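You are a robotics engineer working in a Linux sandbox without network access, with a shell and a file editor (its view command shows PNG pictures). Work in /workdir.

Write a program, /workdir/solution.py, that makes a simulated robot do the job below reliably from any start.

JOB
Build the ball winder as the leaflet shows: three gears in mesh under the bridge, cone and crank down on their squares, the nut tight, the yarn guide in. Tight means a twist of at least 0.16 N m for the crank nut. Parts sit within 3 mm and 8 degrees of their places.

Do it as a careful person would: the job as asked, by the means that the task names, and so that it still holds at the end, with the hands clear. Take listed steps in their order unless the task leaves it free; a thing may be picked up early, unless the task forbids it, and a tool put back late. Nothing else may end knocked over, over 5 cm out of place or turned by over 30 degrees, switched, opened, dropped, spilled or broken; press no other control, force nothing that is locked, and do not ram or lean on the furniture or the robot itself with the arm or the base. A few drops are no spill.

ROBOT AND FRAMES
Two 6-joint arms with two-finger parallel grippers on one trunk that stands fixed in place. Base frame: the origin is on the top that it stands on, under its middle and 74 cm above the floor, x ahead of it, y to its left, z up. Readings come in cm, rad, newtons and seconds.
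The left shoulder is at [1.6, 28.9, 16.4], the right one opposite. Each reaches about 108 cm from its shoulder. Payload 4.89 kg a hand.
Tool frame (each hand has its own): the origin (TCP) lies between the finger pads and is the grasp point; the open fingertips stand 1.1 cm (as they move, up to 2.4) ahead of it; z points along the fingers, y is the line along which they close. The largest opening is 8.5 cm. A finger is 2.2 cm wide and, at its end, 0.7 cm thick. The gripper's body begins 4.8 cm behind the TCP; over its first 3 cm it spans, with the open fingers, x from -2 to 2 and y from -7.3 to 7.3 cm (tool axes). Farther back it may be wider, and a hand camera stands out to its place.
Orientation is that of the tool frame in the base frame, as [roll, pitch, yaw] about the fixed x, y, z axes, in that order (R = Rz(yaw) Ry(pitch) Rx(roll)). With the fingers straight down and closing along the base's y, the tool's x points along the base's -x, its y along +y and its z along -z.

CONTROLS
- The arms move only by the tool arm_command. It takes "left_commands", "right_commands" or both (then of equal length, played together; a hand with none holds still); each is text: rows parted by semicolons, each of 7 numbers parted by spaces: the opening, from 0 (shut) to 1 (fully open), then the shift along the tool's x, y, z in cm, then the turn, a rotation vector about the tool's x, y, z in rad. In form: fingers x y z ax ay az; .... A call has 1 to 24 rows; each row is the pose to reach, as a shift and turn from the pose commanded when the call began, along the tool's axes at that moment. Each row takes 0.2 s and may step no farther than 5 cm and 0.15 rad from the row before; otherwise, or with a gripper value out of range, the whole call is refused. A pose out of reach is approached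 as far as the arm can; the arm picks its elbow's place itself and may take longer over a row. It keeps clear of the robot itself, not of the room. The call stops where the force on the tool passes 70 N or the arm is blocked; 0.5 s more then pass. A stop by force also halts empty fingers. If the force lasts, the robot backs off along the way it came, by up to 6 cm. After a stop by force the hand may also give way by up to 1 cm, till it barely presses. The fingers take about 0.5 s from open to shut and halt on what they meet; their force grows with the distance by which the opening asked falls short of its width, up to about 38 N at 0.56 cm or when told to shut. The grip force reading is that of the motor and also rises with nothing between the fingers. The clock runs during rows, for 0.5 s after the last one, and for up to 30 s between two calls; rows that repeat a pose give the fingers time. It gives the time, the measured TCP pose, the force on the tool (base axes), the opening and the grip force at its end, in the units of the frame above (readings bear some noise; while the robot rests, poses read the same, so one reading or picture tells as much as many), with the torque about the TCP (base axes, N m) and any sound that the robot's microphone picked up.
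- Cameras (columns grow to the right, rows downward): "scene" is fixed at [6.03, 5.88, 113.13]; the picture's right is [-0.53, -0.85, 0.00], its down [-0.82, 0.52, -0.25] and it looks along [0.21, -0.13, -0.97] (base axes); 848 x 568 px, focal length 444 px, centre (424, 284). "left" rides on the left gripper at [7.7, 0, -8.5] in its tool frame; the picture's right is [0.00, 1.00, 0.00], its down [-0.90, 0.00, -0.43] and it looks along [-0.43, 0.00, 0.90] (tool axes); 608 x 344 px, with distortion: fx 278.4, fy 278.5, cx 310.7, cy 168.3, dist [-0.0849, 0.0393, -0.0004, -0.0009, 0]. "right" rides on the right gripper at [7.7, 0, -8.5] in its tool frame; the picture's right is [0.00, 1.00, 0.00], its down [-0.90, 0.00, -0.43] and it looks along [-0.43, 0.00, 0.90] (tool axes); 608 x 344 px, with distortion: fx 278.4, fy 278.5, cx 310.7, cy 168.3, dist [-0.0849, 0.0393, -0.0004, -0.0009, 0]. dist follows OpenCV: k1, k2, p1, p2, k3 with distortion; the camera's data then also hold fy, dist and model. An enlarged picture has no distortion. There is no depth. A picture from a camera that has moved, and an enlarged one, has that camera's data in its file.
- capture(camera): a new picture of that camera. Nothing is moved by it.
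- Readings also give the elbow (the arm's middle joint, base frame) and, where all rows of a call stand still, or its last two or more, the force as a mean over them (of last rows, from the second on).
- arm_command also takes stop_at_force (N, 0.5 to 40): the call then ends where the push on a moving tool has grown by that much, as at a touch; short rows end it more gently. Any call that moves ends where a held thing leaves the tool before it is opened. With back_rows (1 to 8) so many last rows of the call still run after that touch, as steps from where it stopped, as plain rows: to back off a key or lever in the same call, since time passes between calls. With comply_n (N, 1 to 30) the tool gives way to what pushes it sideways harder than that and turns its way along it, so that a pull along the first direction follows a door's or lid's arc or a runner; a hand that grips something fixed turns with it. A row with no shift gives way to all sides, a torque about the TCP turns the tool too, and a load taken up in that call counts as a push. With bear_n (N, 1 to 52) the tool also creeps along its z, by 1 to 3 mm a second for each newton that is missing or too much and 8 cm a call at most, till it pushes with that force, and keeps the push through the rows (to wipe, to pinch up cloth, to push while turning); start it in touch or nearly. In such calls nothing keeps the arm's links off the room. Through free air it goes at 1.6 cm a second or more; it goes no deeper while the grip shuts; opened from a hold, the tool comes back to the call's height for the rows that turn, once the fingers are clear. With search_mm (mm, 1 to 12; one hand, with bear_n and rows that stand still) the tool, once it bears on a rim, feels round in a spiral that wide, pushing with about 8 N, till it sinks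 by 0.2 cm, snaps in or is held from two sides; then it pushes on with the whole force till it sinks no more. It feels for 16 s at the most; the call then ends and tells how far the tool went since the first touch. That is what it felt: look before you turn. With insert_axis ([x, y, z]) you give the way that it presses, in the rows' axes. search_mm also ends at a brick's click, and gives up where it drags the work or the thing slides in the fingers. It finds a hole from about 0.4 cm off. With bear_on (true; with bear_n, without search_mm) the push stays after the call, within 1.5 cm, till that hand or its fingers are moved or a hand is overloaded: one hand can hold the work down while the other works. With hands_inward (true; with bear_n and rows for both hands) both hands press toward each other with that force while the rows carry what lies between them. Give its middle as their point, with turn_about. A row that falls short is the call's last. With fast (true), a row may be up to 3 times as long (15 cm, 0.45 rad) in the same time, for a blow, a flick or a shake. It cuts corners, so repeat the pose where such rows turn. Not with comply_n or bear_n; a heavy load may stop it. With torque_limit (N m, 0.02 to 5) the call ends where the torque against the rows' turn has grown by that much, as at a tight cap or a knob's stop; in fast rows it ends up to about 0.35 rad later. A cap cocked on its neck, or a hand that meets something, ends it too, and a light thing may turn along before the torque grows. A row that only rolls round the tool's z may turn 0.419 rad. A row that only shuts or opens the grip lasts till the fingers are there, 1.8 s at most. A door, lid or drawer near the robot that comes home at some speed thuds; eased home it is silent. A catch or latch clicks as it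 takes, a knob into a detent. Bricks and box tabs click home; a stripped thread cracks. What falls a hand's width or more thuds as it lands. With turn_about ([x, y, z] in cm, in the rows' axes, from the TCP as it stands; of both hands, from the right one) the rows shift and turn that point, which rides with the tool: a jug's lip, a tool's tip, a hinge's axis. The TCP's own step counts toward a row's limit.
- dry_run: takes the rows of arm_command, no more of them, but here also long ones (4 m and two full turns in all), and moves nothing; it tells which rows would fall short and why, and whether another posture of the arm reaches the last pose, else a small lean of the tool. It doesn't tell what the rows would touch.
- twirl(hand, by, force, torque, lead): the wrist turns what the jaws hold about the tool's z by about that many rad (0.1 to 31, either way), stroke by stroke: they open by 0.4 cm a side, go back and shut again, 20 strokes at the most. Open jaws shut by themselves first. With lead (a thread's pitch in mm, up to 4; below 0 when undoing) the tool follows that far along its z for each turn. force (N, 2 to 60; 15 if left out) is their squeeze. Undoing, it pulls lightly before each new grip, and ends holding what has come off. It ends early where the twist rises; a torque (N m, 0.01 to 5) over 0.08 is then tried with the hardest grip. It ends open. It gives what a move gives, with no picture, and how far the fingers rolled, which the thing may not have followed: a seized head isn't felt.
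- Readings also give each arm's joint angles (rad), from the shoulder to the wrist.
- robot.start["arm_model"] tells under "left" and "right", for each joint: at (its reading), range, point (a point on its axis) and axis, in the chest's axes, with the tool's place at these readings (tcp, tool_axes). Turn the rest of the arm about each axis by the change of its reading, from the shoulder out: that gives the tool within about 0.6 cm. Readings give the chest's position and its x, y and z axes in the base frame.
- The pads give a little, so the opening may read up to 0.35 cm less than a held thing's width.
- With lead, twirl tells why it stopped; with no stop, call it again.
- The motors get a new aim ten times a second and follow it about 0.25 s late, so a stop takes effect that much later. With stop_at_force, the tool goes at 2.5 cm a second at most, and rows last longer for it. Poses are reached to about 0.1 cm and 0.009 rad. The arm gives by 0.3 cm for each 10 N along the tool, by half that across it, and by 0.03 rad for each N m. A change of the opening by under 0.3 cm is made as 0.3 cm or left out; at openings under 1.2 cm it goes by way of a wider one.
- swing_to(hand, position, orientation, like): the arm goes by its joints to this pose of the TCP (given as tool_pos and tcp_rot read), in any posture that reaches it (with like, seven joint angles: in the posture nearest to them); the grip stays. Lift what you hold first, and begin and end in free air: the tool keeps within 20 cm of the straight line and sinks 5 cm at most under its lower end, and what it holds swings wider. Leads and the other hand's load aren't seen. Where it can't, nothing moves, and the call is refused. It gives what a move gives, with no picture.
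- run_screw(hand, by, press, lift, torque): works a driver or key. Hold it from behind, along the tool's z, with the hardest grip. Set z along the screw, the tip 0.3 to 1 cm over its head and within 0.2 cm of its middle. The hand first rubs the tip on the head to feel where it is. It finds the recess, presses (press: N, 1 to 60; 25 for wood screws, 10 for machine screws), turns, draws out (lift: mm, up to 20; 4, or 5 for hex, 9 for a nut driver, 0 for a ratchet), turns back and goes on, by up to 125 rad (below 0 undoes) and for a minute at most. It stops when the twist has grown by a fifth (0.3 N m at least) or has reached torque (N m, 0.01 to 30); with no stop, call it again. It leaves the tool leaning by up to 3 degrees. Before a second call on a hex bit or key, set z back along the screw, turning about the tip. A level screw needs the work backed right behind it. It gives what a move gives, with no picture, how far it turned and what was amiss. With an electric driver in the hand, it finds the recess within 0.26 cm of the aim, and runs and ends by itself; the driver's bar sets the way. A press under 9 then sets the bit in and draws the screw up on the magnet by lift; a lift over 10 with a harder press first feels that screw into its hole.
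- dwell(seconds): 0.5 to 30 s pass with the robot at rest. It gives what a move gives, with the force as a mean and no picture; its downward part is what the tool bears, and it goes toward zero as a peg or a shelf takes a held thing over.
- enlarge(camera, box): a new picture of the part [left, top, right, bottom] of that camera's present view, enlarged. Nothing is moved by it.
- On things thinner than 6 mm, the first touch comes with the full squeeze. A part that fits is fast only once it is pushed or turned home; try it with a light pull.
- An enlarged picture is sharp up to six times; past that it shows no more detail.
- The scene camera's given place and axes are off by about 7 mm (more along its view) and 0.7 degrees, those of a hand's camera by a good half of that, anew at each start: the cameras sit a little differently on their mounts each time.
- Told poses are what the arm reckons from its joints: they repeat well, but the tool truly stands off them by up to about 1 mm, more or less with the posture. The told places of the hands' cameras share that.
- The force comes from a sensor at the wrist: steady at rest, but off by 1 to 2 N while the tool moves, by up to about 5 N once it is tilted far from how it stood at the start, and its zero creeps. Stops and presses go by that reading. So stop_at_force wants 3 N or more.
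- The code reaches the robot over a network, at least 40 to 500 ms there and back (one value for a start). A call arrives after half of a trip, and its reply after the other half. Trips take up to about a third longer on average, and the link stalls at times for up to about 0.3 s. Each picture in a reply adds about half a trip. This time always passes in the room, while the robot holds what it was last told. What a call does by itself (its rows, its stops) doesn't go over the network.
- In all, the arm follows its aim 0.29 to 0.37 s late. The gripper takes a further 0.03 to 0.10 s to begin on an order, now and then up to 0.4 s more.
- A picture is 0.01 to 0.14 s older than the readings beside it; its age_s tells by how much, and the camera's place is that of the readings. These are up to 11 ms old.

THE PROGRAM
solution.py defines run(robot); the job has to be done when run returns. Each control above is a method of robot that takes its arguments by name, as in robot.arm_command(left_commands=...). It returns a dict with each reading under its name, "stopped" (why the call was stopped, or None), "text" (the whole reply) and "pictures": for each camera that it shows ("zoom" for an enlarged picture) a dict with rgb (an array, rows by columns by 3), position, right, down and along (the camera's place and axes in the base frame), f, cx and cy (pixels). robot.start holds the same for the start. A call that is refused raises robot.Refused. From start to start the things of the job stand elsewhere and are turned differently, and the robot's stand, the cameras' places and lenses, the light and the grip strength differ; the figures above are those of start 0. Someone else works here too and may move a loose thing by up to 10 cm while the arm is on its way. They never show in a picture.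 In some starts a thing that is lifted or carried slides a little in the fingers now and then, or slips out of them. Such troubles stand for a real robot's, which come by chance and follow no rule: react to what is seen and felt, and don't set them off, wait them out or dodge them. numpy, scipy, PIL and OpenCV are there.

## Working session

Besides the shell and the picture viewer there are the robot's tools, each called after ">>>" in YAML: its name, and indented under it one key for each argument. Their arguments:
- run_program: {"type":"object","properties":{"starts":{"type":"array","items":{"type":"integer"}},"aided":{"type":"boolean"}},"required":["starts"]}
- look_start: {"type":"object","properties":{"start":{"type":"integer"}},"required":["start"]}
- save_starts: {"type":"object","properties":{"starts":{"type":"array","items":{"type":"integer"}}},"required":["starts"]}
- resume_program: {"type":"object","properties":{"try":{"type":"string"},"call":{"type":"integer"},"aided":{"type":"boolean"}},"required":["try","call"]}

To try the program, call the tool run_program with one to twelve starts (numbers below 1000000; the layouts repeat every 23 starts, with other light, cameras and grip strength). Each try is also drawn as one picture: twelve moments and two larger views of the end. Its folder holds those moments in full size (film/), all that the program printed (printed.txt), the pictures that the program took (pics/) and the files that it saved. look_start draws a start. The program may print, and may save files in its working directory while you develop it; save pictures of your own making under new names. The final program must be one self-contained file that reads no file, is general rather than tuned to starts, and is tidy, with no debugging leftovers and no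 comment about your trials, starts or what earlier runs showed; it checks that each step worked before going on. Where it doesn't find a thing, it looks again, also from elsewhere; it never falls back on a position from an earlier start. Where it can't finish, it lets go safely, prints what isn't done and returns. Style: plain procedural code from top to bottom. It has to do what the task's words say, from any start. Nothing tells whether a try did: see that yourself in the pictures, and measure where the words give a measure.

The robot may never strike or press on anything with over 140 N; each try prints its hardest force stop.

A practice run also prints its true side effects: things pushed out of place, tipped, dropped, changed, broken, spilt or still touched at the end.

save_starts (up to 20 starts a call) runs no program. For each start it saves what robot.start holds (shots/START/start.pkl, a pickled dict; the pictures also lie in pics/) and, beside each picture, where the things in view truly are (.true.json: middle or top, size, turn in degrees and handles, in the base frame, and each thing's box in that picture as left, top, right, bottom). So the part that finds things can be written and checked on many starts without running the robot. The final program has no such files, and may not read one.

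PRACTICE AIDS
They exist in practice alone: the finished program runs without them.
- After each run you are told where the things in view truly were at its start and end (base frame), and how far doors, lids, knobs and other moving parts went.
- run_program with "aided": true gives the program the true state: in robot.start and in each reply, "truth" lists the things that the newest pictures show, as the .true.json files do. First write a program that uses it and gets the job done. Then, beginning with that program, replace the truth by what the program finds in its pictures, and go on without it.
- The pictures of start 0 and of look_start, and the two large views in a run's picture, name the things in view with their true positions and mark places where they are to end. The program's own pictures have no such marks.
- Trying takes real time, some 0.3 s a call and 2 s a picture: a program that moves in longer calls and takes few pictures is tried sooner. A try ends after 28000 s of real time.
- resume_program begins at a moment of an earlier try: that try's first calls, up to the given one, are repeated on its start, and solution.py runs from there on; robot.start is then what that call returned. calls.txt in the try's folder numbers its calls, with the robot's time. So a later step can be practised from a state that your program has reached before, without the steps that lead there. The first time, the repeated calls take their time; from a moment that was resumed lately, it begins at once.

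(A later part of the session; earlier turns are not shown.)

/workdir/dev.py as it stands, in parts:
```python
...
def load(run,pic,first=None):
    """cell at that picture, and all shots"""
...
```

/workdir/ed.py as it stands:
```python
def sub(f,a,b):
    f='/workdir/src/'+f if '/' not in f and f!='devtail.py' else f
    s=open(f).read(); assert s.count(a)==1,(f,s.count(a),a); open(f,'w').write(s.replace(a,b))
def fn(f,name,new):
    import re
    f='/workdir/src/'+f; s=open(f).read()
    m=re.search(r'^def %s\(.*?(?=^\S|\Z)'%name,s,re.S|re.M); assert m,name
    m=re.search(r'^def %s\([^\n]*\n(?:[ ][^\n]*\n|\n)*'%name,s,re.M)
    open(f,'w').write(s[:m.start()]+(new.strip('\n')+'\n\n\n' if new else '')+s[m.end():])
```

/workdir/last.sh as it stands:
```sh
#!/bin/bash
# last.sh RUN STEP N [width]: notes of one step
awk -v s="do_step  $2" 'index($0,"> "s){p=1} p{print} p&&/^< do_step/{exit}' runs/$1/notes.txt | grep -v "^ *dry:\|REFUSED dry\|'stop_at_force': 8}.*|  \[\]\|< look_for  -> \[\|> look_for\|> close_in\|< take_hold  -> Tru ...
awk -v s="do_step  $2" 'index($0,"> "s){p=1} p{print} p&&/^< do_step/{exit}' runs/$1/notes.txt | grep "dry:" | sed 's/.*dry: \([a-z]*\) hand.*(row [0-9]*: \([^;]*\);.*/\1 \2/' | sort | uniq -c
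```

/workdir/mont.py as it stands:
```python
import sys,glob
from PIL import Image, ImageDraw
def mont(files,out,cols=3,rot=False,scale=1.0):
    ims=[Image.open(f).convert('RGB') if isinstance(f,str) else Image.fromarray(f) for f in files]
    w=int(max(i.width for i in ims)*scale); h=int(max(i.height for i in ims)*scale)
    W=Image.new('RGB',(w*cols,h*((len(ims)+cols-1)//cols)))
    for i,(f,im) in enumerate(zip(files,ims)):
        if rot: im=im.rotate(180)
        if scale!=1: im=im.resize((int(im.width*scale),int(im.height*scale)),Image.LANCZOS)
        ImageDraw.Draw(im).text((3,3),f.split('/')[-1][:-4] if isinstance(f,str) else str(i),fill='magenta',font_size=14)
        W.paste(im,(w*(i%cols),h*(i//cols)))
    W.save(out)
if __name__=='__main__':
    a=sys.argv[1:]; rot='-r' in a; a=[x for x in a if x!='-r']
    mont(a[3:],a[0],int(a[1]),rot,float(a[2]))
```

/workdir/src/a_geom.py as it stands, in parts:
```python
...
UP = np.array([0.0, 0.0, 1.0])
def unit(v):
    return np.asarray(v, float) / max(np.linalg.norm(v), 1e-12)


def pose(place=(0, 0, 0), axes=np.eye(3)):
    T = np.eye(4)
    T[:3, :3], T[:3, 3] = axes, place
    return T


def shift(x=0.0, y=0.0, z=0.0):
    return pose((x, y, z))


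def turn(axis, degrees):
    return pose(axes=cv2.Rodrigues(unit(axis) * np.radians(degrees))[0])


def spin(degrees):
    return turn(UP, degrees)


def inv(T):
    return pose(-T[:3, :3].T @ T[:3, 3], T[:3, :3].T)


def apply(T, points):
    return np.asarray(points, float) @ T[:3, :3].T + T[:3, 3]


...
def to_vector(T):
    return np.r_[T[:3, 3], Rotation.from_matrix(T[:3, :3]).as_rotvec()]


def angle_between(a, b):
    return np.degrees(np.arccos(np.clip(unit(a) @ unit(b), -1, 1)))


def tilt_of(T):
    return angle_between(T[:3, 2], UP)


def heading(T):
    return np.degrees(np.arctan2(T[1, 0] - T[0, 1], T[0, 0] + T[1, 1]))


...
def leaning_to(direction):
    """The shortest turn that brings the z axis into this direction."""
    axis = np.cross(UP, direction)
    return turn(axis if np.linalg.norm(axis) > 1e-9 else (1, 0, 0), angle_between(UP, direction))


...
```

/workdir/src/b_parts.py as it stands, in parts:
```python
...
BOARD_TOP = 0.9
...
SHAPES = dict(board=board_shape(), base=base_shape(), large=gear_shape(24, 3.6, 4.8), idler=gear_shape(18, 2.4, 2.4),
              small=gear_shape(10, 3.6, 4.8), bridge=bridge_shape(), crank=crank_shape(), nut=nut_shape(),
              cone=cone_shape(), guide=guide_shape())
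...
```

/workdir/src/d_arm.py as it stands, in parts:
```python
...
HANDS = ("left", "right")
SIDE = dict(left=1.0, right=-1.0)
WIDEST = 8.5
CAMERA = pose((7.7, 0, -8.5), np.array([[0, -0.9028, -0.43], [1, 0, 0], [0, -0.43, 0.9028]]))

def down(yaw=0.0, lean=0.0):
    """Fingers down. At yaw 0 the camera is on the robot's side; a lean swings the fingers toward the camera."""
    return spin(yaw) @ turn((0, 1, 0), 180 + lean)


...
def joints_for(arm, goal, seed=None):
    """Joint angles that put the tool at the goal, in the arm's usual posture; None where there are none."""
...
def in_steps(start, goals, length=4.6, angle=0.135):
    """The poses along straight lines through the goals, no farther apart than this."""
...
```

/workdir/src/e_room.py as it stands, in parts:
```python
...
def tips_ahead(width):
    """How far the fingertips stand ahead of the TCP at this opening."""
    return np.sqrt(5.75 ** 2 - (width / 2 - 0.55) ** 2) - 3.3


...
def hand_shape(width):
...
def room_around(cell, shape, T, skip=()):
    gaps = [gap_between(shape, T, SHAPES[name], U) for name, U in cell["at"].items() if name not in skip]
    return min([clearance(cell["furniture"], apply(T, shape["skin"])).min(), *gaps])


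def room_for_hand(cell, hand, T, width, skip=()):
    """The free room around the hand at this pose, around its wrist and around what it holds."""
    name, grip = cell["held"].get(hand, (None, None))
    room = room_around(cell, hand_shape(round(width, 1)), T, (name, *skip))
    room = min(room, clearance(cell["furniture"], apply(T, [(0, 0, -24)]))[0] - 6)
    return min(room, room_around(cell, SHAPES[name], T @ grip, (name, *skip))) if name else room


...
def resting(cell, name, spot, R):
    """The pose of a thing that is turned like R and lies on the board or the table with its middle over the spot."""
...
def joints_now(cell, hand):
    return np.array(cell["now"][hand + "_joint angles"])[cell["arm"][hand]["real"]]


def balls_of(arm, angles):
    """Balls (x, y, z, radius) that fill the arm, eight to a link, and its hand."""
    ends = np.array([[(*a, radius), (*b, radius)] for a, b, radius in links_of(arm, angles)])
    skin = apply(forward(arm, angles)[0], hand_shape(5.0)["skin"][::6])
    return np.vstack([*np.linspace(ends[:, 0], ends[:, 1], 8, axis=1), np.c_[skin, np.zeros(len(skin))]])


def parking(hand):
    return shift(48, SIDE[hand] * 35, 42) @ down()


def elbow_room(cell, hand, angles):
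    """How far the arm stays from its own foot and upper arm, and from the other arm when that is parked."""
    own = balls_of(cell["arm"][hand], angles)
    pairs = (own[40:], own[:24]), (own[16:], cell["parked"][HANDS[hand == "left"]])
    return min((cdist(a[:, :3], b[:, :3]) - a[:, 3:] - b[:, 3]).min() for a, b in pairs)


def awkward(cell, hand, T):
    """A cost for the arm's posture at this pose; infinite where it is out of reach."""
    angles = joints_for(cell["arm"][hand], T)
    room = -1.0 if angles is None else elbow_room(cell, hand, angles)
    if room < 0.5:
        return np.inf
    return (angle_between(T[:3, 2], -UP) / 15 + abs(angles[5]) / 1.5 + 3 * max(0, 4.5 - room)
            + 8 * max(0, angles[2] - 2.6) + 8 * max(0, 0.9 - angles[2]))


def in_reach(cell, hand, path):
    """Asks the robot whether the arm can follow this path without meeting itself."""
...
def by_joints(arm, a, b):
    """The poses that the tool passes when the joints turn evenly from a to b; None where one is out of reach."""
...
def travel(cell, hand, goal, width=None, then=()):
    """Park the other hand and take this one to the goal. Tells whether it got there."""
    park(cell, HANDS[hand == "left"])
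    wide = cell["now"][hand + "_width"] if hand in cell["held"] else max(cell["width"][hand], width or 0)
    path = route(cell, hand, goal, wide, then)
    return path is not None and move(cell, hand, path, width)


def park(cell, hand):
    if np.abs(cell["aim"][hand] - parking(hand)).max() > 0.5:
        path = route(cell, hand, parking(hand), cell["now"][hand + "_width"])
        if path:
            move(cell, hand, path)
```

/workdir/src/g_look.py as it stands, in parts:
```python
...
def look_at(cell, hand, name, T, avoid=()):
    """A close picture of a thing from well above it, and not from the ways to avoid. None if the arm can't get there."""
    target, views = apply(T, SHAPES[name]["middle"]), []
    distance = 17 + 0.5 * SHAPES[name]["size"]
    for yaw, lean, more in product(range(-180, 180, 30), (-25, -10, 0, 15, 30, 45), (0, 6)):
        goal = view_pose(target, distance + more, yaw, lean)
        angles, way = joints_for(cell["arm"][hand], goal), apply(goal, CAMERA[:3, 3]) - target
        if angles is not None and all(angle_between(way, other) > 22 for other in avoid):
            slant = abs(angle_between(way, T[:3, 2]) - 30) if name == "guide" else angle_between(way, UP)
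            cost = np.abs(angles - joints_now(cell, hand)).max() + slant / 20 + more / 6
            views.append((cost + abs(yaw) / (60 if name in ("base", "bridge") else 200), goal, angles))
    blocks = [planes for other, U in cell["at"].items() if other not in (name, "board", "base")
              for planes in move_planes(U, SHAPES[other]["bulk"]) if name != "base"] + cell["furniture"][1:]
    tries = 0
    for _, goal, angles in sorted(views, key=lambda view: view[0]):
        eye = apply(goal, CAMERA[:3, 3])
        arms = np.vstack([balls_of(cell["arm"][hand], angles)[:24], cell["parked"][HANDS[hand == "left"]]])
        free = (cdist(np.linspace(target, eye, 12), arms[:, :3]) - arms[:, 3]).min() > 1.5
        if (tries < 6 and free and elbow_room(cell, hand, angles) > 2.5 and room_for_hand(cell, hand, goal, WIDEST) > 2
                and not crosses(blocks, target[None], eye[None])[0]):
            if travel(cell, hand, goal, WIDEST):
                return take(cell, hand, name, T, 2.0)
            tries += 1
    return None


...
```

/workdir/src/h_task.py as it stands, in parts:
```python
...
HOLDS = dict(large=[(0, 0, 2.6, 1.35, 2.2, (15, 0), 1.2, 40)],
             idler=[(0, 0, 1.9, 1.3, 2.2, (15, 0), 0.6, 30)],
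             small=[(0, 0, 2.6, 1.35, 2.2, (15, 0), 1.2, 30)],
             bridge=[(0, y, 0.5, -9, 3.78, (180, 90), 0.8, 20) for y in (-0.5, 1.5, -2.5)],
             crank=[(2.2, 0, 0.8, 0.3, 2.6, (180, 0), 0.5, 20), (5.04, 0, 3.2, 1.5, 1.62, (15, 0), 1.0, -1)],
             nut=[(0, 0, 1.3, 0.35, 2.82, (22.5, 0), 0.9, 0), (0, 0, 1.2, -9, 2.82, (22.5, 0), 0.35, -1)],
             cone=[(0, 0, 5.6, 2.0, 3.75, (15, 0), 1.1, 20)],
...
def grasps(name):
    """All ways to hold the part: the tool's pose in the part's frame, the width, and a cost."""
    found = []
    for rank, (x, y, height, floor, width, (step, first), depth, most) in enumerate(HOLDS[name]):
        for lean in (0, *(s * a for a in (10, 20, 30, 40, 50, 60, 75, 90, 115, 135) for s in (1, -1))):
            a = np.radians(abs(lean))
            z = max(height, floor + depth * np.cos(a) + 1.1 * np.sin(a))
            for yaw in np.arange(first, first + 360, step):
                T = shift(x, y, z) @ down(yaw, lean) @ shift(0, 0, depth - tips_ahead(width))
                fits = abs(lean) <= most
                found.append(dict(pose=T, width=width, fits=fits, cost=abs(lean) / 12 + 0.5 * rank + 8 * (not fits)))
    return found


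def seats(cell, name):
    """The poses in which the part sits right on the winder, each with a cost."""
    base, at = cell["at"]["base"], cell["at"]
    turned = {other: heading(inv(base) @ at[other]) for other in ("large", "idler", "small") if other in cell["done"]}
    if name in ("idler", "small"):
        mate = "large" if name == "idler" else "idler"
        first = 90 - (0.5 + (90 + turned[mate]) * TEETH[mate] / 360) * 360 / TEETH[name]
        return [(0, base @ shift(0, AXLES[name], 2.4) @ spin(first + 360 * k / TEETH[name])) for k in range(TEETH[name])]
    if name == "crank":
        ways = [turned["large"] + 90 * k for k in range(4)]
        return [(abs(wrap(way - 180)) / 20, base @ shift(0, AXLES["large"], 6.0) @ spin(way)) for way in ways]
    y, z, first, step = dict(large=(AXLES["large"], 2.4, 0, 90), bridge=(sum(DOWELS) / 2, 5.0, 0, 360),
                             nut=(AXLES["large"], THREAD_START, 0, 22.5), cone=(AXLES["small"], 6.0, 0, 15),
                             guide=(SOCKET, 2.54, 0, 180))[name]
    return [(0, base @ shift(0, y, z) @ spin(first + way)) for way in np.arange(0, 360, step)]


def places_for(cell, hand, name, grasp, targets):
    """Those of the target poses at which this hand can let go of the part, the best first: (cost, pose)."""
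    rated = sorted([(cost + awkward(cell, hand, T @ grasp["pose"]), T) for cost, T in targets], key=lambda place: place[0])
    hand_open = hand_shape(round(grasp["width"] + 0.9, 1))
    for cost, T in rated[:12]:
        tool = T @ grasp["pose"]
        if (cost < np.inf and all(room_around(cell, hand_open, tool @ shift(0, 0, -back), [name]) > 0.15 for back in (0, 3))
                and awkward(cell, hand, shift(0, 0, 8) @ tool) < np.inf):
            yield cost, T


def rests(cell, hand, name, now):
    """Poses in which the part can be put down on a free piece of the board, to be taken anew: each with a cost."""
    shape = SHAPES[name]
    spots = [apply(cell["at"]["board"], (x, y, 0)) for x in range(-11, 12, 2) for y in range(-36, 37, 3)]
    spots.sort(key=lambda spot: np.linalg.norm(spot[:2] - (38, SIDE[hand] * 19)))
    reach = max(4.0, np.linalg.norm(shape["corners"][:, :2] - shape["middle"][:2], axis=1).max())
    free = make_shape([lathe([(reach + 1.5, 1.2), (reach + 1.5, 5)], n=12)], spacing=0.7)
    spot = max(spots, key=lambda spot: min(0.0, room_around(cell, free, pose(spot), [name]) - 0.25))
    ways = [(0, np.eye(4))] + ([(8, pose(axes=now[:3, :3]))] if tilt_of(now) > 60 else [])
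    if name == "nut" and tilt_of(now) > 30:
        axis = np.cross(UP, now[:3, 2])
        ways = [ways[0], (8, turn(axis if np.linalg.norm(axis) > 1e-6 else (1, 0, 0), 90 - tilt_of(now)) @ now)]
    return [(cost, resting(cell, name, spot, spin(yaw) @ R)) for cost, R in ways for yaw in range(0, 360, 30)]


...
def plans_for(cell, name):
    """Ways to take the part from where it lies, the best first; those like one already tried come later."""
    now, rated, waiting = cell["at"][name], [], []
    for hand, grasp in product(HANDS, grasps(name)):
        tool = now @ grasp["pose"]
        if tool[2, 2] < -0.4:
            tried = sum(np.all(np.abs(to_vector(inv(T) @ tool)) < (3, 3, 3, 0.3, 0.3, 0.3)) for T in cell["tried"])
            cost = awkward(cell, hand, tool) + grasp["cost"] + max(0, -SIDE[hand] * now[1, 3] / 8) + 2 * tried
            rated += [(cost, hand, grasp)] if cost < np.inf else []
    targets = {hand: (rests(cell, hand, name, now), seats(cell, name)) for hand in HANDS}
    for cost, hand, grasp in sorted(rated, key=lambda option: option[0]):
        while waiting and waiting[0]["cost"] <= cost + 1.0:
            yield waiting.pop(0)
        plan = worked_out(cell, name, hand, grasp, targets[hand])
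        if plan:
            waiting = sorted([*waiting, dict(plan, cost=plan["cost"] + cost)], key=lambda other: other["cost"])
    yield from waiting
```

View /workdir/v.png

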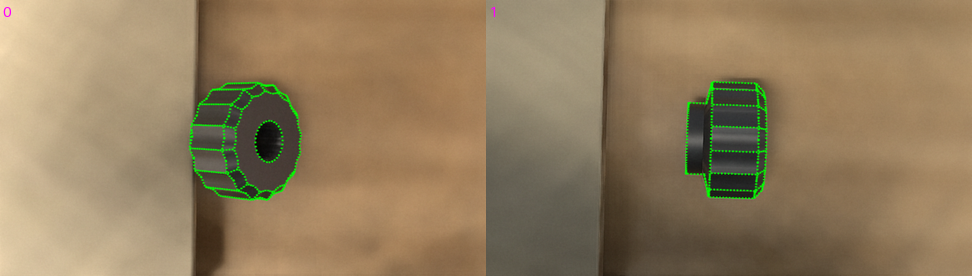

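```bash
cd /workdir && python3 - <<'E'
from ed import *
sub('e_room.py','''    if room < 0.5:
        return np.inf
    return (angle_between(T[:3, 2], -UP) / 15 + abs(angles[5]) / 1.5 + 3 * max(0, 4.5 - room)''','''    if room < 2.5:
        return np.inf
    return (angle_between(T[:3, 2], -UP) / 15 + abs(angles[5]) / 1.5 + 2 * max(0, 4.5 - room) ** 2''')
sub('e_room.py','''    pairs = (own[40:], own[:24]), (own[16:], cell["parked"][HANDS[hand == "left"]])
''','''    mast = np.linspace((0, 0, 0, 5.0), (0, 0, 80, 5.0), 20)
    pairs = (own[40:], own[:24]), (own[16:], np.vstack([mast, cell["parked"][HANDS[hand == "left"]]]))
''')
sub('e_room.py','''"""How far the arm stays from its own foot and upper arm, and from the other arm when that is parked."""''','''"""How far the arm stays from its own foot and upper arm, from the mast, and from the other arm when parked."""''')
sub('g_look.py','elbow_room(cell, hand, angles) > 2.5','elbow_room(cell, hand, angles) > 3.5')
sub('h_task.py','def seats(cell, name):','''def pinches(name, now):
    """Ways to just pinch the part as it lies, with the fingers closing level, so as to put it down better."""
    points, centre, found = apply(now, SHAPES[name]["point"]), apply(now, HOLDS[name][0][:3]), []
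    first = np.degrees(np.arctan2(*now[1::-1, 2])) if 20 < tilt_of(now) < 160 else heading(now)
    for yaw, lean, floor in product(range(0, 360, 15), range(-60, 61, 15), (0.3, 0.3 + BOARD_TOP)):
        tips = pose(centre) @ down(first + yaw, lean) @ shift(0, 0, 1.1)
        tips = shift(0, 0, max(0, floor - tips[2, 3] + 1.1 * abs(tips[2, 0]))) @ tips
        q = apply(inv(tips), points)
        between = q[(np.abs(q[:, 0]) < 1.1) & (np.abs(q[:, 2] + 1.8) < 1.8)]
        firm = between[(np.abs(between[:, 0]) < 0.9) & (between[:, 2] < -0.2)]
        touched = [firm[side * firm[:, 1] > (side * between[:, 1]).max() - 0.12] for side in (1, -1) if len(firm)]
        if len(touched) and all(map(len, touched)) and 0.8 < np.ptp(between[:, 1]) < 7.8:
            width, middle = np.ptp(between[:, 1]), (between[:, 1].min() + between[:, 1].max()) / 2
            skew = cdist(touched[0][:, ::2], touched[1][:, ::2]).min() / width
            found += [dict(pose=inv(now) @ tips @ shift(0, middle, -tips_ahead(width)), width=width, fits=False,
                           cost=13 + 15 * skew)] if skew < 0.5 else []
    return found


def seats(cell, name):''')
sub('h_task.py','product(HANDS, grasps(name)):','product(HANDS, grasps(name) + pinches(name, now)):')
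sub('h_task.py','''    ways = [(0, np.eye(4))] + ([(8, pose(axes=now[:3, :3]))] if tilt_of(now) > 60 else [])
    if name == "nut" and tilt_of(now) > 30:
        axis = np.cross(UP, now[:3, 2])
        ways = [ways[0], (8, turn(axis if np.linalg.norm(axis) > 1e-6 else (1, 0, 0), 90 - tilt_of(now)) @ now)]
''','''    level = inv(leaning_to(now[:3, 2])) @ pose(axes=now[:3, :3])
    tilts = [tilt for tilt in (0, 25, 50, 70, 90, 135, 180) if tilt < tilt_of(now) + 23]
    ways = [(tilt / 6, leaning_to(np.r_[unit(now[:2, 2]) * np.sin(np.radians(tilt)), np.cos(np.radians(tilt))]) @ level)
            for tilt in tilts]
''')
sub('h_task.py','nut=[(0, 0, 1.3, 0.35, 2.82, (22.5, 0), 0.9, 0), (0, 0, 1.2, -9, 2.82, (22.5, 0), 0.35, -1)]','nut=[(0, 0, 1.2, 0.3, 2.82, (22.5, 0), 0.9, 0)]')
sub('h_task.py','(10, 20, 30, 40, 50, 60, 75, 90, 115, 135)','(10, 20, 30, 40, 50, 60, 75, 90)')
E
cat > t16.py <<'E'
from dev import *
def show(cell,name,n=4):
    t=time.time(); print(' at',cell['at'][name][:3,3],cell['at'][name][:3,2])
    for p in islice(plans_for(cell,name),n):
        T=cell['at'][name]@p['pose']; q=joints_for(cell['arm'][p['hand']],T)
        pl=next(places_for(cell,p['hand'],name,p,rests(cell,p['hand'],name,cell['at'][name])))[1]
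        print('  ',p['hand'],p['direct'],round(p['cost'],1),'z',T[:3,2].round(2),'y',T[:3,1].round(2),'w%.1f'%p['width'],round(elbow_room(cell,p['hand'],q),1),q[2].round(2),'->t%.0f'%tilt_of(pl),'%.0fs'%(time.time()-t))
if __name__=='__main__':
  for run,name,k in (('024_start29','nut',42),('024_start37','nut',42),('024_start33','nut',50)):
    cell,shots,L,PP=load('runs/'+run,k)
    if name not in cell['at']: cell['at'][name]=pickle.load(open('nut_%s.pkl'%run[-2:],'rb'))
    show(cell,name)
E
python3 t16.py
```

```text
 at [ 18.669 -39.47    0.742] [-0.046 -0.715  0.698]
   right False 25.6 z [-0.71  0.05 -0.71] y [0.06 1.   0.  ] w2.3 6.0 2.57 ->t25 7s
   right False 28.3 z [-0.45 -0.22 -0.87] y [ 0.44 -0.9  -0.  ] w2.9 4.7 2.72 ->t25 8s
   right False 28.3 z [-0.38 -0.33 -0.87] y [-0.66  0.75  0.  ] w3.0 3.5 2.75 ->t25 8s
   right False 30.1 z [-0.23 -0.67 -0.71] y [-0.95  0.32 -0.  ] w3.0 3.3 2.74 ->t25 9s
 at [ 18.762 -41.365   1.505] [-0.032 -0.999 -0.01 ]
 at [ 17.833 -19.148   1.509] [-0.996  0.09  -0.005]
   right False 20.5 z [ 0.86 -0.08 -0.5 ] y [-0.09 -1.   -0.  ] w2.8 4.3 2.8 ->t0 21s
   right False 24.9 z [ 0.66 -0.24 -0.71] y [-0.34 -0.94  0.  ] w3.0 6.2 2.72 ->t25 25s
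   right False 25.6 z [ 0.66 -0.24 -0.71] y [ 0.34  0.94 -0.  ] w3.0 5.6 2.72 ->t25 26s
   right False 28.0 z [-0.  0. -1.] y [-0.09 -1.    0.  ] w2.8 4.8 2.75 ->t50 27s
```

```bash
cd /workdir && python3 - <<'E'
from ed import *
fn('h_task.py','places_for','''
def places_for(cell, hand, name, grasp, targets):
    """Those of the target poses at which this hand can let go of the part, the best first: (cost, pose)."""
    hand_open = hand_shape(round(grasp["width"] + 0.9, 1))
    rated = [(cost + awkward(cell, hand, T @ grasp["pose"]), T) for cost, T in targets
             if apply(T @ grasp["pose"], hand_open["corners"])[:, 2].min() > BOARD_TOP + 0.1]
    for cost, T in sorted(rated, key=lambda place: place[0]):
        tool = T @ grasp["pose"]
        if (cost < np.inf and all(room_around(cell, hand_open, tool @ shift(0, 0, -back), [name]) > 0.1 for back in (0, 3))
                and awkward(cell, hand, shift(0, 0, 8) @ tool) < np.inf):
            yield cost, T
''')
sub('e_room.py','''    angles = joints_for(cell["arm"][hand], T)
    room =''','''    angles = joints_for(cell["arm"][hand], T) if T[2, 2] < -0.4 else None
    room =''')
sub('h_task.py','''        if tool[2, 2] < -0.4:
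            tried = sum(np.all(np.abs(to_vector(inv(T) @ tool)) < (3, 3, 3, 0.3, 0.3, 0.3)) for T in cell["tried"])
            cost = awkward(cell, hand, tool) + grasp["cost"] + max(0, -SIDE[hand] * now[1, 3] / 8) + 2 * tried
            rated += [(cost, hand, grasp)] if cost < np.inf else []
''','''        tried = sum(np.abs(T - tool)[:3, :3].max() < 0.3 and np.abs(T - tool).max() < 3 for T in cell["tried"])
        cost = awkward(cell, hand, tool) + grasp["cost"] + max(0, -SIDE[hand] * now[1, 3] / 8) + 2 * tried
        rated += [(cost, hand, grasp)] if cost < np.inf else []
''')
sub('h_task.py','for yaw in range(0, 360, 30)]','for yaw in range(0, 360, 45)]')
E
python3 t16.py
```

```text
 at [ 18.669 -39.47    0.742] [-0.046 -0.715  0.698]
   right False 25.9 z [-0.71  0.05 -0.71] y [0.06 1.   0.  ] w2.3 6.0 2.57 ->t25 6s
   right False 27.7 z [-0.72  0.48 -0.5 ] y [0.55 0.83 0.  ] w2.9 4.4 2.5 ->t25 7s
   right False 28.0 z [-0.57  0.65 -0.5 ] y [0.75 0.66 0.  ] w3.0 3.6 2.55 ->t25 7s
   right False 28.5 z [-0.38 -0.33 -0.87] y [-0.66  0.75  0.  ] w3.0 3.5 2.75 ->t25 8s
 at [ 18.762 -41.365   1.505] [-0.032 -0.999 -0.01 ]
   right False 30.0 z [-0.41  0.76 -0.5 ] y [0.88 0.47 0.  ] w3.0 3.5 2.56 ->t50 7s
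   right False 30.9 z [-0.48  0.52 -0.71] y [ 0.73  0.68 -0.  ] w2.8 3.7 2.62 ->t50 7s
   right False 32.6 z [-0.71  0.02 -0.71] y [ 0.03  1.   -0.  ] w1.9 6.0 2.57 ->t70 7s
   right False 32.9 z [-0.59  0.63 -0.5 ] y [ 0.73  0.68 -0.  ] w2.8 4.2 2.51 ->t70 8s
 at [ 17.833 -19.148   1.509] [-0.996  0.09  -0.005]
   right False 20.5 z [ 0.86 -0.08 -0.5 ] y [-0.09 -1.   -0.  ] w2.8 4.3 2.8 ->t0 9s
   right False 25.9 z [ 0.  0. -1.] y [-0.17  0.99 -0.  ] w3.0 4.8 2.75 ->t50 11s
   right False 26.1 z [ 0.  0. -1.] y [ 0.09  1.   -0.  ] w2.8 4.8 2.75 ->t50 12s
   right False 26.3 z [ 0.  0. -1.] y [ 0.34  0.94 -0.  ] w3.0 4.8 2.75 ->t50 12s
```

```bash
cd /workdir && python3 - <<'E'
from ed import *
sub('h_task.py','''    for yaw, lean, floor in product(range(0, 360, 15), range(-60, 61, 15), (0.3, 0.3 + BOARD_TOP)):
        tips = pose(centre) @ down(first + yaw, lean) @ shift(0, 0, 1.1)
''','''    reaches = (1.1, 0.3), (1.1, 0.3 + BOARD_TOP), (0.45, 0.3)
    for yaw, lean, (depth, floor) in product(range(0, 360, 15), range(-60, 61, 15), reaches):
        tips = pose(centre) @ down(first + yaw, lean) @ shift(0, 0, depth)
''')
sub('h_task.py','cost=13 + 15 * skew)]','cost=15 + 15 * skew - 2 * depth)]')
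sub('h_task.py','''    return [(cost, resting(cell, name, spot, spin(yaw) @ R)) for cost, R in ways for yaw in range(0, 360, 45)]''','''    return [(cost, shift(0, 0, 0.25) @ resting(cell, name, spot, spin(yaw) @ R))
            for cost, R in ways for yaw in range(0, 360, 45)]''')
E
python3 t16.py | cut -c1-110; ./last.sh 024_start30 crank 40 150| grep -v "stop_at\|is_seated\|refined"; ./last.sh 024_start30 nut 70 230| grep -v "stop_at\|is_seated\|refined" | sed 's/{hand.*}//'
```

```text
 at [ 18.669 -39.47    0.742] [-0.046 -0.715  0.698]
   right False 25.7 z [-0.71  0.05 -0.71] y [0.06 1.   0.  ] w2.3 6.0 2.57 ->t25 7s
   right False 27.5 z [-0.72  0.48 -0.5 ] y [0.55 0.83 0.  ] w2.9 4.4 2.5 ->t25 8s
   right False 27.8 z [-0.57  0.65 -0.5 ] y [0.75 0.66 0.  ] w3.0 3.6 2.55 ->t25 8s
   right False 28.3 z [-0.38 -0.33 -0.87] y [-0.66  0.75  0.  ] w3.0 3.5 2.75 ->t25 9s
 at [ 18.762 -41.365   1.505] [-0.032 -0.999 -0.01 ]
   right False 25.7 z [-0.41  0.76 -0.5 ] y [0.88 0.47 0.  ] w3.0 3.8 2.55 ->t25 7s
   right False 27.0 z [-0.2   0.84 -0.5 ] y [0.97 0.23 0.  ] w3.0 3.2 2.61 ->t25 8s
   right False 27.1 z [-0.2   0.84 -0.5 ] y [0.97 0.23 0.  ] w3.0 3.0 2.63 ->t25 8s
   right False 28.1 z [-0.59  0.63 -0.5 ] y [ 0.73  0.68 -0.  ] w2.8 4.2 2.51 ->t50 9s
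 at [ 17.833 -19.148   1.509] [-0.996  0.09  -0.005]
   right False 20.5 z [ 0.86 -0.08 -0.5 ] y [-0.09 -1.   -0.  ] w2.8 4.3 2.8 ->t0 13s
   right False 23.3 z [ 0.  0. -1.] y [ 0.09  1.   -0.  ] w2.8 4.8 2.75 ->t25 16s
   right False 23.3 z [ 0.86 -0.08 -0.5 ] y [-0.09 -1.    0.  ] w2.8 4.2 2.8 ->t0 17s
   right False 23.8 z [ 0.47 -0.17 -0.87] y [ 0.34  0.94 -0.  ] w3.0 5.1 2.76 ->t25 17s
> do_step crank #153 t=207
 = locate crank [pic34] (24.94 -39.96 0.90 h10.0 t0.0) -> [0.77 (24.97 -39.96 1.05 h12.1 t0.2)] 
 < close_in -> plan[right direct=True cost=5.0 w=4.4/6.6 G=(2.53 0.00 2.86 h0.0 t10.0)] 
 = follow_base [pic36] -> True (27.71 -3.01 0.01 h-0.3 t0.0) sup 0.74 
 < push_home -> True 
 < fit_part -> True 
 = follow_base [pic38] -> True (27.70 -3.01 0.02 h-0.3 t0.0) sup 0.80 
 < sits_right -> True 
< do_step -> True (3s)
> do_step nut #179 t=246
 = locate nut [pic40] (18.15 -36.80 0.32 h11.2 t0.0) -> [0.48 (17.95 -36.83 0.17 h20.3 t2.1)] 
 = locate nut [pic40 pic41] (17.95 -36.83 0.17 h20.3 t2.1) -> [0.43 (17.89 -36.86 -0.07 h-1.9 t1.0)] 
 < close_in -> plan[left direct=False cost=23.3 w=4.6/6.8 G=(0.51 -0.00 2.97 h180.0 t20.0)] (13s)
 < take_hold -> False 
 = locate nut [pic43] (17.93 -36.85 -0.01 h-1.8 t0.5) -> [0.00 (17.93 -36.85 -0.01 h-1.8 t0.5)] 
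 = sightings nut [] -> [] 
 = sightings nut [pic44 pic45] -> [[0.19 (24.00 -43.15 0.90 h11.2 t0.0)] [0.13 (20.90 -31.30 0.90 h11.2 t0.0)] [0.02 (40.55 -23.60 0.90 h0.0 t0.0)] [0.01 (18.60 -61.25 0.00 h11.2 t0.0)]] 
 = locate nut [pic46] (24.00 -43.15 0.90 h11.2 t0.0) -> [0.07 (25.09 -45.37 0.52 h18.8 t36.5)] 
 = locate nut [pic47] (20.90 -31.30 0.90 h11.2 t0.0) -> [0.00 (20.90 -31.30 0.90 h11.2 t0.0)] 
 = locate nut [pic48] (40.55 -23.60 0.90 h0.0 t0.0) -> [0.00 (40.55 -23.60 0.90 h0.0 t0.0)] 
 = sightings nut [pic49 pic50 pic51 pic52] -> [[0.57 (14.05 -28.50 0.00 h0.0 t0.0)] [0.05 (7.00 0.55 0.00 h0.0 t0.0)] [0.03 (15.35 28.85 0.00 h11.2 t0.0)] [0.02 (34.05 -33.40 0.90 h11.2 t0.0)]] 
 = locate nut [pic53] (14.05 -28.50 0.00 h0.0 t0.0) -> [0.81 (14.02 -28.60 0.13 h-1.4 t0.2)] 
 < close_in -> plan[right direct=False cost=15.3 w=4.6/6.8 G=(0.19 0.47 2.97 h-112.5 t20.0)] (3s)
 > put_down nut plan[right direct=False cost=15.3 w=4.6/6.8 G=(0.19 0.47 2.97 h-112.5 t20.0)] #495 t=390
 < put_down -> None 
 = locate nut [pic56] (44.87 -18.10 1.06 h119.5 t0.0) -> [0.78 (45.04 -17.98 1.00 h6.9 t0.5)] 
 < close_in -> plan[right direct=True cost=0.2 w=4.6/6.8 G=(-0.00 0.00 2.79 h0.0 t0.0)] 
 = follow_base [pic58] -> True (27.65 -3.04 0.01 h-0.4 t0.0) sup 0.60 
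 < push_home -> True 
 < fit_part -> True 
 > tighten right #521 t=426
 #522 t=432 {bear_n: 5, comply_n: 2, insert_axis: [-0.007, 0.0116, 0.9999]} [27.7, 3.15, 10.74] F [-2.5, -1.8, 5.1] M [-0.07, -0.14, 0.03] w 2.71 | []
 #523 t=494 twirl  [27.62, 3.1, 10.41] F [-1.3, -0.6, 0.2] M [0.09, -0.18, 0.01] w 4.12 | [fingers rolled: 15.533, strokes: 6]
 #526 t=556 twirl  [27.6, 3.21, 10.1] F [-1.2, 0.2, -0.4] M [-0.04, -0.17, 0.02] w 4.12 | [fingers rolled: 15.708, strokes: 6]
 #529 t=591 twirl  [27.55, 3.14, 10.0] F [-1.5, -0.4, -0.5] M [0.06, -0.2, -0.02] w 4.08 | the twist at the wrist rose to the torque asked for [fingers rolled: 3.159, 
 > twist_on_nut right #531 t=592
 < twist_on_nut -> 0.33 
 < tighten -> True 
 = follow_base [pic63] -> True (27.55 -3.02 -0.00 h0.3 t0.0) sup 0.84 
 < sits_right -> True 
< do_step -> True (53s)
      6     dry: left hand would fall short: row 1, 2, 3, 4, 5, 6, 7, 8, 9, 10, 11, 12, 13, 14, 15, 16, 17, 18, 19, 20, 21, 22 (row 1: the arm would meet the other arm
     21     dry: left hand would fall short: row 3, 4, 5, 6, 7, 8, 9, 10, 11, 12, 13, 14, 15, 16, 17, 18, 19, 20, 21, 22, 23, 24 (row 3: the arm would meet the other a
    105 left the arm would meet the other arm
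    104 right the arm would meet the other arm
      4 right the arm would meet the robot's body
```

```bash
cd /workdir && python3 - <<'E'
from ed import *
fn('e_room.py','elbow_room','''
def elbow_room(cell, hand, angles, other=None):
    """How far the arm stays from its own foot and upper arm, the mast, and the other arm (parked, if not given)."""
    own = balls_of(cell["arm"][hand], angles)
    other = cell["parked"][OTHER[hand]] if other is None else other
    pairs = (own[40:], own[:24]), (own[16:], np.vstack([np.linspace((0, 0, 0, 5), (0, 0, 80, 5), 20), other]))
    return min((cdist(a[:, :3], b[:, :3]) - a[:, 3:] - b[:, 3]).min() for a, b in pairs)
''')
fn('e_room.py','route','''
def ways_between(arm, start, goal):
    """Paths from start to goal, the lowest and plainest first: out, up, over by the joints, down and in."""
    ends = [(T, T @ shift(0, 0, -6), shift(*12 * unit((38, 0) - T[:2, 3]), 3) @ T) for T in (start, goal)]
    for (first, last), height in product(product(*ends), (0, 10, 13, 16, 19, 23, 28, 34)):
        if not 0 < height <= min(first[2, 3], last[2, 3]):
            over = by_joints(arm, *(shift(0, 0, max(0, height - T[2, 3])) @ T for T in (first, last)))
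            if over:
                path = [start, first, *over, last, goal]
                yield [T for before, T in zip(path, path[1:]) if np.abs(T - before).max() > 1e-6] or [goal]


def arm_room(cell, hand, poses):
    """The arm's elbow room at each of these poses in turn, with the other arm as it stands."""
    angles, other = joints_now(cell, hand), balls_of(cell["arm"][OTHER[hand]], joints_now(cell, OTHER[hand]))
    for T in poses:
        angles = joints_for(cell["arm"][hand], T, angles)
        yield -np.inf if angles is None else elbow_room(cell, hand, angles, other)


def route(cell, hand, goal, width, then=()):
    """A free way to the goal from which the arm can go on through the further poses. None where there is none."""
    start, asked = cell["aim"][hand], 0
    around = min(room_for_hand(cell, hand, T, width) for T in (start, goal))
    inner = min(arm_room(cell, hand, (start, goal)))
    for wish, elbow in ((min(1.5, around - 0.2), min(3.5, inner - 0.2)), (min(0.5, around - 0.1), min(2.0, inner - 0.5))):
        for path in ways_between(cell["arm"][hand], start, goal):
            if (asked < 6 and all(room >= elbow for room in arm_room(cell, hand, in_steps(start, path)))
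                    and all(room_for_hand(cell, hand, T, width) >= wish for T in in_steps(start, path, 1.5, 0.1))):
                if in_reach(cell, hand, in_steps(start, [*path, *then])):
                    return path
                asked += 1
    return None
''')
sub('d_arm.py','SIDE = dict(left=1.0, right=-1.0)\n','SIDE = dict(left=1.0, right=-1.0)\nOTHER = dict(left="right", right="left")\n')
sub('e_room.py','park(cell, HANDS[hand == "left"])','park(cell, OTHER[hand])')
sub('g_look.py','cell["parked"][HANDS[hand == "left"]]','cell["parked"][OTHER[hand]]')
E
cat > t20.py <<'E'
from dev import *
cell,shots,L,PP=load('runs/024_start30',43)
print(cell['aim']['left'][:3,3], next(arm_room(cell,'left',[cell['aim']['left']])))
for goal in (parking('left'),):
    t=time.time(); p=route(cell,'left',goal,8.5); print(len(p),p[0][:3,3],p[1][:3,3],np.array(list(arm_room(cell,'left',p))).round(1),time.time()-t)
cell,shots,L,PP=load('runs/024_start30',36)
t=time.time(); p=route(cell,'right',parking('right'),2.6); print(len(p),time.time()-t)
E
python3 t20.py; ./build.sh devtail.py
```

```text
[ 22.28 -39.38   9.89] 5.60756270818691
21 [ 26.729 -28.235  12.89 ] [ 29.88  -26.341  14.703] [ 8.7 12.1 10.1  8.9  9.1  9.3 11.1 14.3 17.4 20.4 19.9 19.5 19.2 19.  18.8 18.6 18.6 18.7 18.9 19.3 19.5] 0.7375600337982178
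26 0.15366697311401367
```

>>> run_program:
  starts: [26,27,29,33,37,44]
  aided: true

```text
start 26: the program ran to its end; ended at 778 s after 344 calls; force stops 0; side effects: none; picture: runs/025_start26/film.png
truly, at the start (base frame, cm): large gear middle [17.7, 26.8, 3.3], turned -124.0 degrees; idler gear middle [31.8, 31.6, 2.1], turned 6.0 degrees; small gear middle [42.6, 0.6, 3.3], turned 25.0 degrees; gear bridge middle [34.2, 2.0, 2.2], turned -90.0 degrees; winding cone middle [32.7, -19.3, 4.9], turned 70.0 degrees; winder crank middle [13.0, 11.4, 2.6], turned -89.0 degrees; yarn guide middle [28.7, -29.0, 6.5], turned -90.0 degrees; crank nut middle [21.3, -35.0, 1.9], turned 88.0 degrees; ball winder leaflet middle [58.2, 3.9, 13.3], turned -91.0 degrees; winder project board middle [30.7, 2.0, 1.4], turned -90.0 degrees; winder base middle [22.7, 2.0, 4.7], turned -90.0 degrees
truly, at the end (base frame, cm): small gear middle [22.7, -2.4, 4.7], turned -83.0 degrees; gear bridge middle [22.7, 3.8, 5.4], turned -90.0 degrees; winding cone middle [22.7, -2.4, 9.9], turned 97.0 degrees; yarn guide middle [22.7, -9.2, 7.7], turned -180.0 degrees
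The winder is built.
cpu 70 s, pictures 69

start 27: the program ran to its end; ended at 704 s after 366 calls; force stops 0; side effects: none; picture: runs/025_start27/film.png
truly, at the start (base frame, cm): large gear middle [20.9, 28.1, 3.3], turned -79.0 degrees; idler gear middle [32.8, 31.6, 2.1], turned -150.0 degrees; small gear middle [37.2, 21.2, 3.3], turned -61.0 degrees; gear bridge middle [34.2, 2.0, 2.2], turned -90.0 degrees; winding cone middle [36.8, -17.3, 4.9], turned -114.0 degrees; winder crank middle [11.3, -26.8, 2.7], turned 34.0 degrees; yarn guide middle [28.7, -29.0, 6.5], turned -90.0 degrees; crank nut middle [20.5, -35.9, 1.9], turned -138.0 degrees; ball winder leaflet middle [58.5, 2.0, 13.3], turned -90.0 degrees
truly, at the end (base frame, cm): large gear middle [22.5, 8.2, 4.7], turned -89.0 degrees; idler gear middle [22.6, 1.8, 3.5], turned 161.0 degrees; small gear middle [22.6, -2.4, 4.7], turned -89.0 degrees; gear bridge middle [22.5, 3.8, 5.4], turned -89.0 degrees; winding cone middle [22.6, -2.4, 9.9], turned -89.0 degrees; winder crank middle [20.1, 8.1, 8.0], turned -179.0 degrees; yarn guide middle [22.7, -9.2, 7.7], turned 1.0 degrees; crank nut middle [22.5, 8.2, 8.1], turned 80.0 degrees
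The winder is built.
cpu 82 s, pictures 76

start 29: the program ran to its end; ended at 653 s after 329 calls; force stops 0; side effects: none; picture: runs/025_start29/film.png
truly, at the start (base frame, cm): large gear middle [17.5, 24.8, 3.3], turned -15.0 degrees; idler gear middle [31.8, 26.4, 2.1], turned 46.0 degrees; small gear middle [40.1, 19.5, 3.3], turned -78.0 degrees; gear bridge middle [34.2, 2.0, 2.2], turned -90.0 degrees; winding cone middle [34.2, -19.9, 4.9], turned 60.0 degrees; winder crank middle [11.7, -17.2, 2.7], turned 145.0 degrees; yarn guide middle [28.7, -29.0, 6.5], turned -90.0 degrees; ball winder leaflet middle [58.5, 2.0, 13.3], turned -90.0 degrees; winder project board middle [30.7, 2.0, 1.4], turned -90.0 degrees
truly, at the end (base frame, cm): large gear middle [22.7, 8.2, 4.7], turned 0.0 degrees; idler gear middle [22.7, 1.8, 3.5], turned 0.0 degrees; small gear middle [22.7, -2.4, 4.7], turned -127.0 degrees; gear bridge middle [22.7, 3.8, 5.4], turned -90.0 degrees; winding cone middle [22.7, -2.4, 9.9], turned 51.0 degrees; winder crank middle [20.3, 8.2, 8.0], turned -180.0 degrees; yarn guide middle [22.7, -9.2, 7.7], turned 0.0 degrees; crank nut middle [22.6, 8.2, 8.1], turned 101.0 degrees
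The winder is built.
cpu 106 s, pictures 68

start 33: the program ran to its end; ended at 734 s after 359 calls; force stops 0; side effects: none; picture: runs/025_start33/film.png
truly, at the start (base frame, cm): large gear middle [13.0, 8.4, 2.4], turned 25.0 degrees; idler gear middle [37.4, 31.7, 2.1], turned 123.0 degrees; small gear middle [44.8, -0.8, 3.3], turned -156.0 degrees; gear bridge middle [39.2, -2.9, 2.2], turned -90.0 degrees; winding cone middle [33.7, -24.0, 4.9], turned -90.0 degrees; winder crank middle [22.9, -31.5, 3.1], turned -149.0 degrees; yarn guide middle [33.7, -34.0, 6.5], turned -90.0 degrees; crank nut middle [16.9, -18.9, 1.4], turned -95.0 degrees; ball winder leaflet middle [63.3, 1.9, 13.3], turned -91.0 degrees; winder project board middle [35.7, -3.0, 1.4], turned -90.0 degrees; winder base middle [27.7, -3.0, 4.7], turned -90.0 degrees
truly, at the end (base frame, cm): large gear middle [27.6, 3.2, 4.7], turned -28.0 degrees; idler gear middle [27.7, -3.2, 3.5], turned -118.0 degrees; gear bridge middle [27.7, -1.2, 5.4], turned -90.0 degrees; winding cone middle [27.7, -7.4, 9.9], turned -59.0 degrees; winder crank middle [28.7, 5.3, 8.1], turned 63.0 degrees; yarn guide middle [27.7, -14.2, 7.7], turned 0.0 degrees; crank nut middle [27.7, 3.2, 8.1], turned -13.0 degrees
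The winder is built.
cpu 98 s, pictures 70

start 37: the program ran to its end; ended at 781 s after 377 calls; force stops 0; side effects: none; picture: runs/025_start37/film.png
truly, at the start (base frame, cm): large gear middle [17.9, 26.5, 3.3], turned -1.0 degrees; idler gear middle [30.8, 30.5, 2.1], turned 158.0 degrees; small gear middle [42.4, 6.1, 3.3], turned 171.0 degrees; gear bridge middle [34.2, 2.1, 2.2], turned -90.0 degrees; winding cone middle [34.6, -19.6, 4.9], turned -134.0 degrees; winder crank middle [11.4, -13.7, 2.7], turned 22.0 degrees; yarn guide middle [28.7, -29.0, 6.5], turned -90.0 degrees; crank nut middle [18.7, -42.2, 1.4], turned -2.0 degrees; ball winder leaflet middle [58.1, -0.5, 13.3], turned -90.0 degrees; winder project board middle [30.7, 2.0, 1.4], turned -90.0 degrees
truly, at the end (base frame, cm): gear bridge middle [22.6, 3.8, 5.4], turned -89.0 degrees; winding cone middle [22.7, -2.5, 9.9], turned -143.0 degrees; winder crank middle [20.1, 8.1, 8.0], turned -179.0 degrees; yarn guide middle [22.7, -9.2, 7.7], turned 1.0 degrees
The winder is built.
cpu 132 s, pictures 69

start 44: the program ran to its end; ended at 913 s after 409 calls; force stops 0; side effects: none; picture: runs/025_start44/film.png
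truly, at the start (base frame, cm): large gear middle [11.9, -4.3, 2.9], turned 83.0 degrees; idler gear middle [29.9, 38.8, 2.1], turned 39.0 degrees; small gear middle [33.4, 21.7, 3.3], turned -6.0 degrees; gear bridge middle [34.2, 2.0, 2.2], turned -90.0 degrees; yarn guide middle [28.7, -29.0, 6.5], turned -90.0 degrees; ball winder leaflet middle [58.5, 2.0, 13.3], turned -90.0 degrees; winder project board middle [30.7, 2.0, 1.4], turned -90.0 degrees
truly, at the end (base frame, cm): large gear middle [22.5, 8.3, 4.7], turned -39.0 degrees; gear bridge middle [22.6, 4.0, 5.4], turned -90.0 degrees; winding cone middle [22.6, -2.3, 9.9], turned -74.0 degrees; winder crank middle [20.7, 9.8, 8.0], turned 142.0 degrees; yarn guide middle [22.7, -9.1, 7.7], turned 0.0 degrees; crank nut middle [22.6, 8.3, 8.1], turned -168.0 degrees
The winder is built.
cpu 130 s, pictures 80
```

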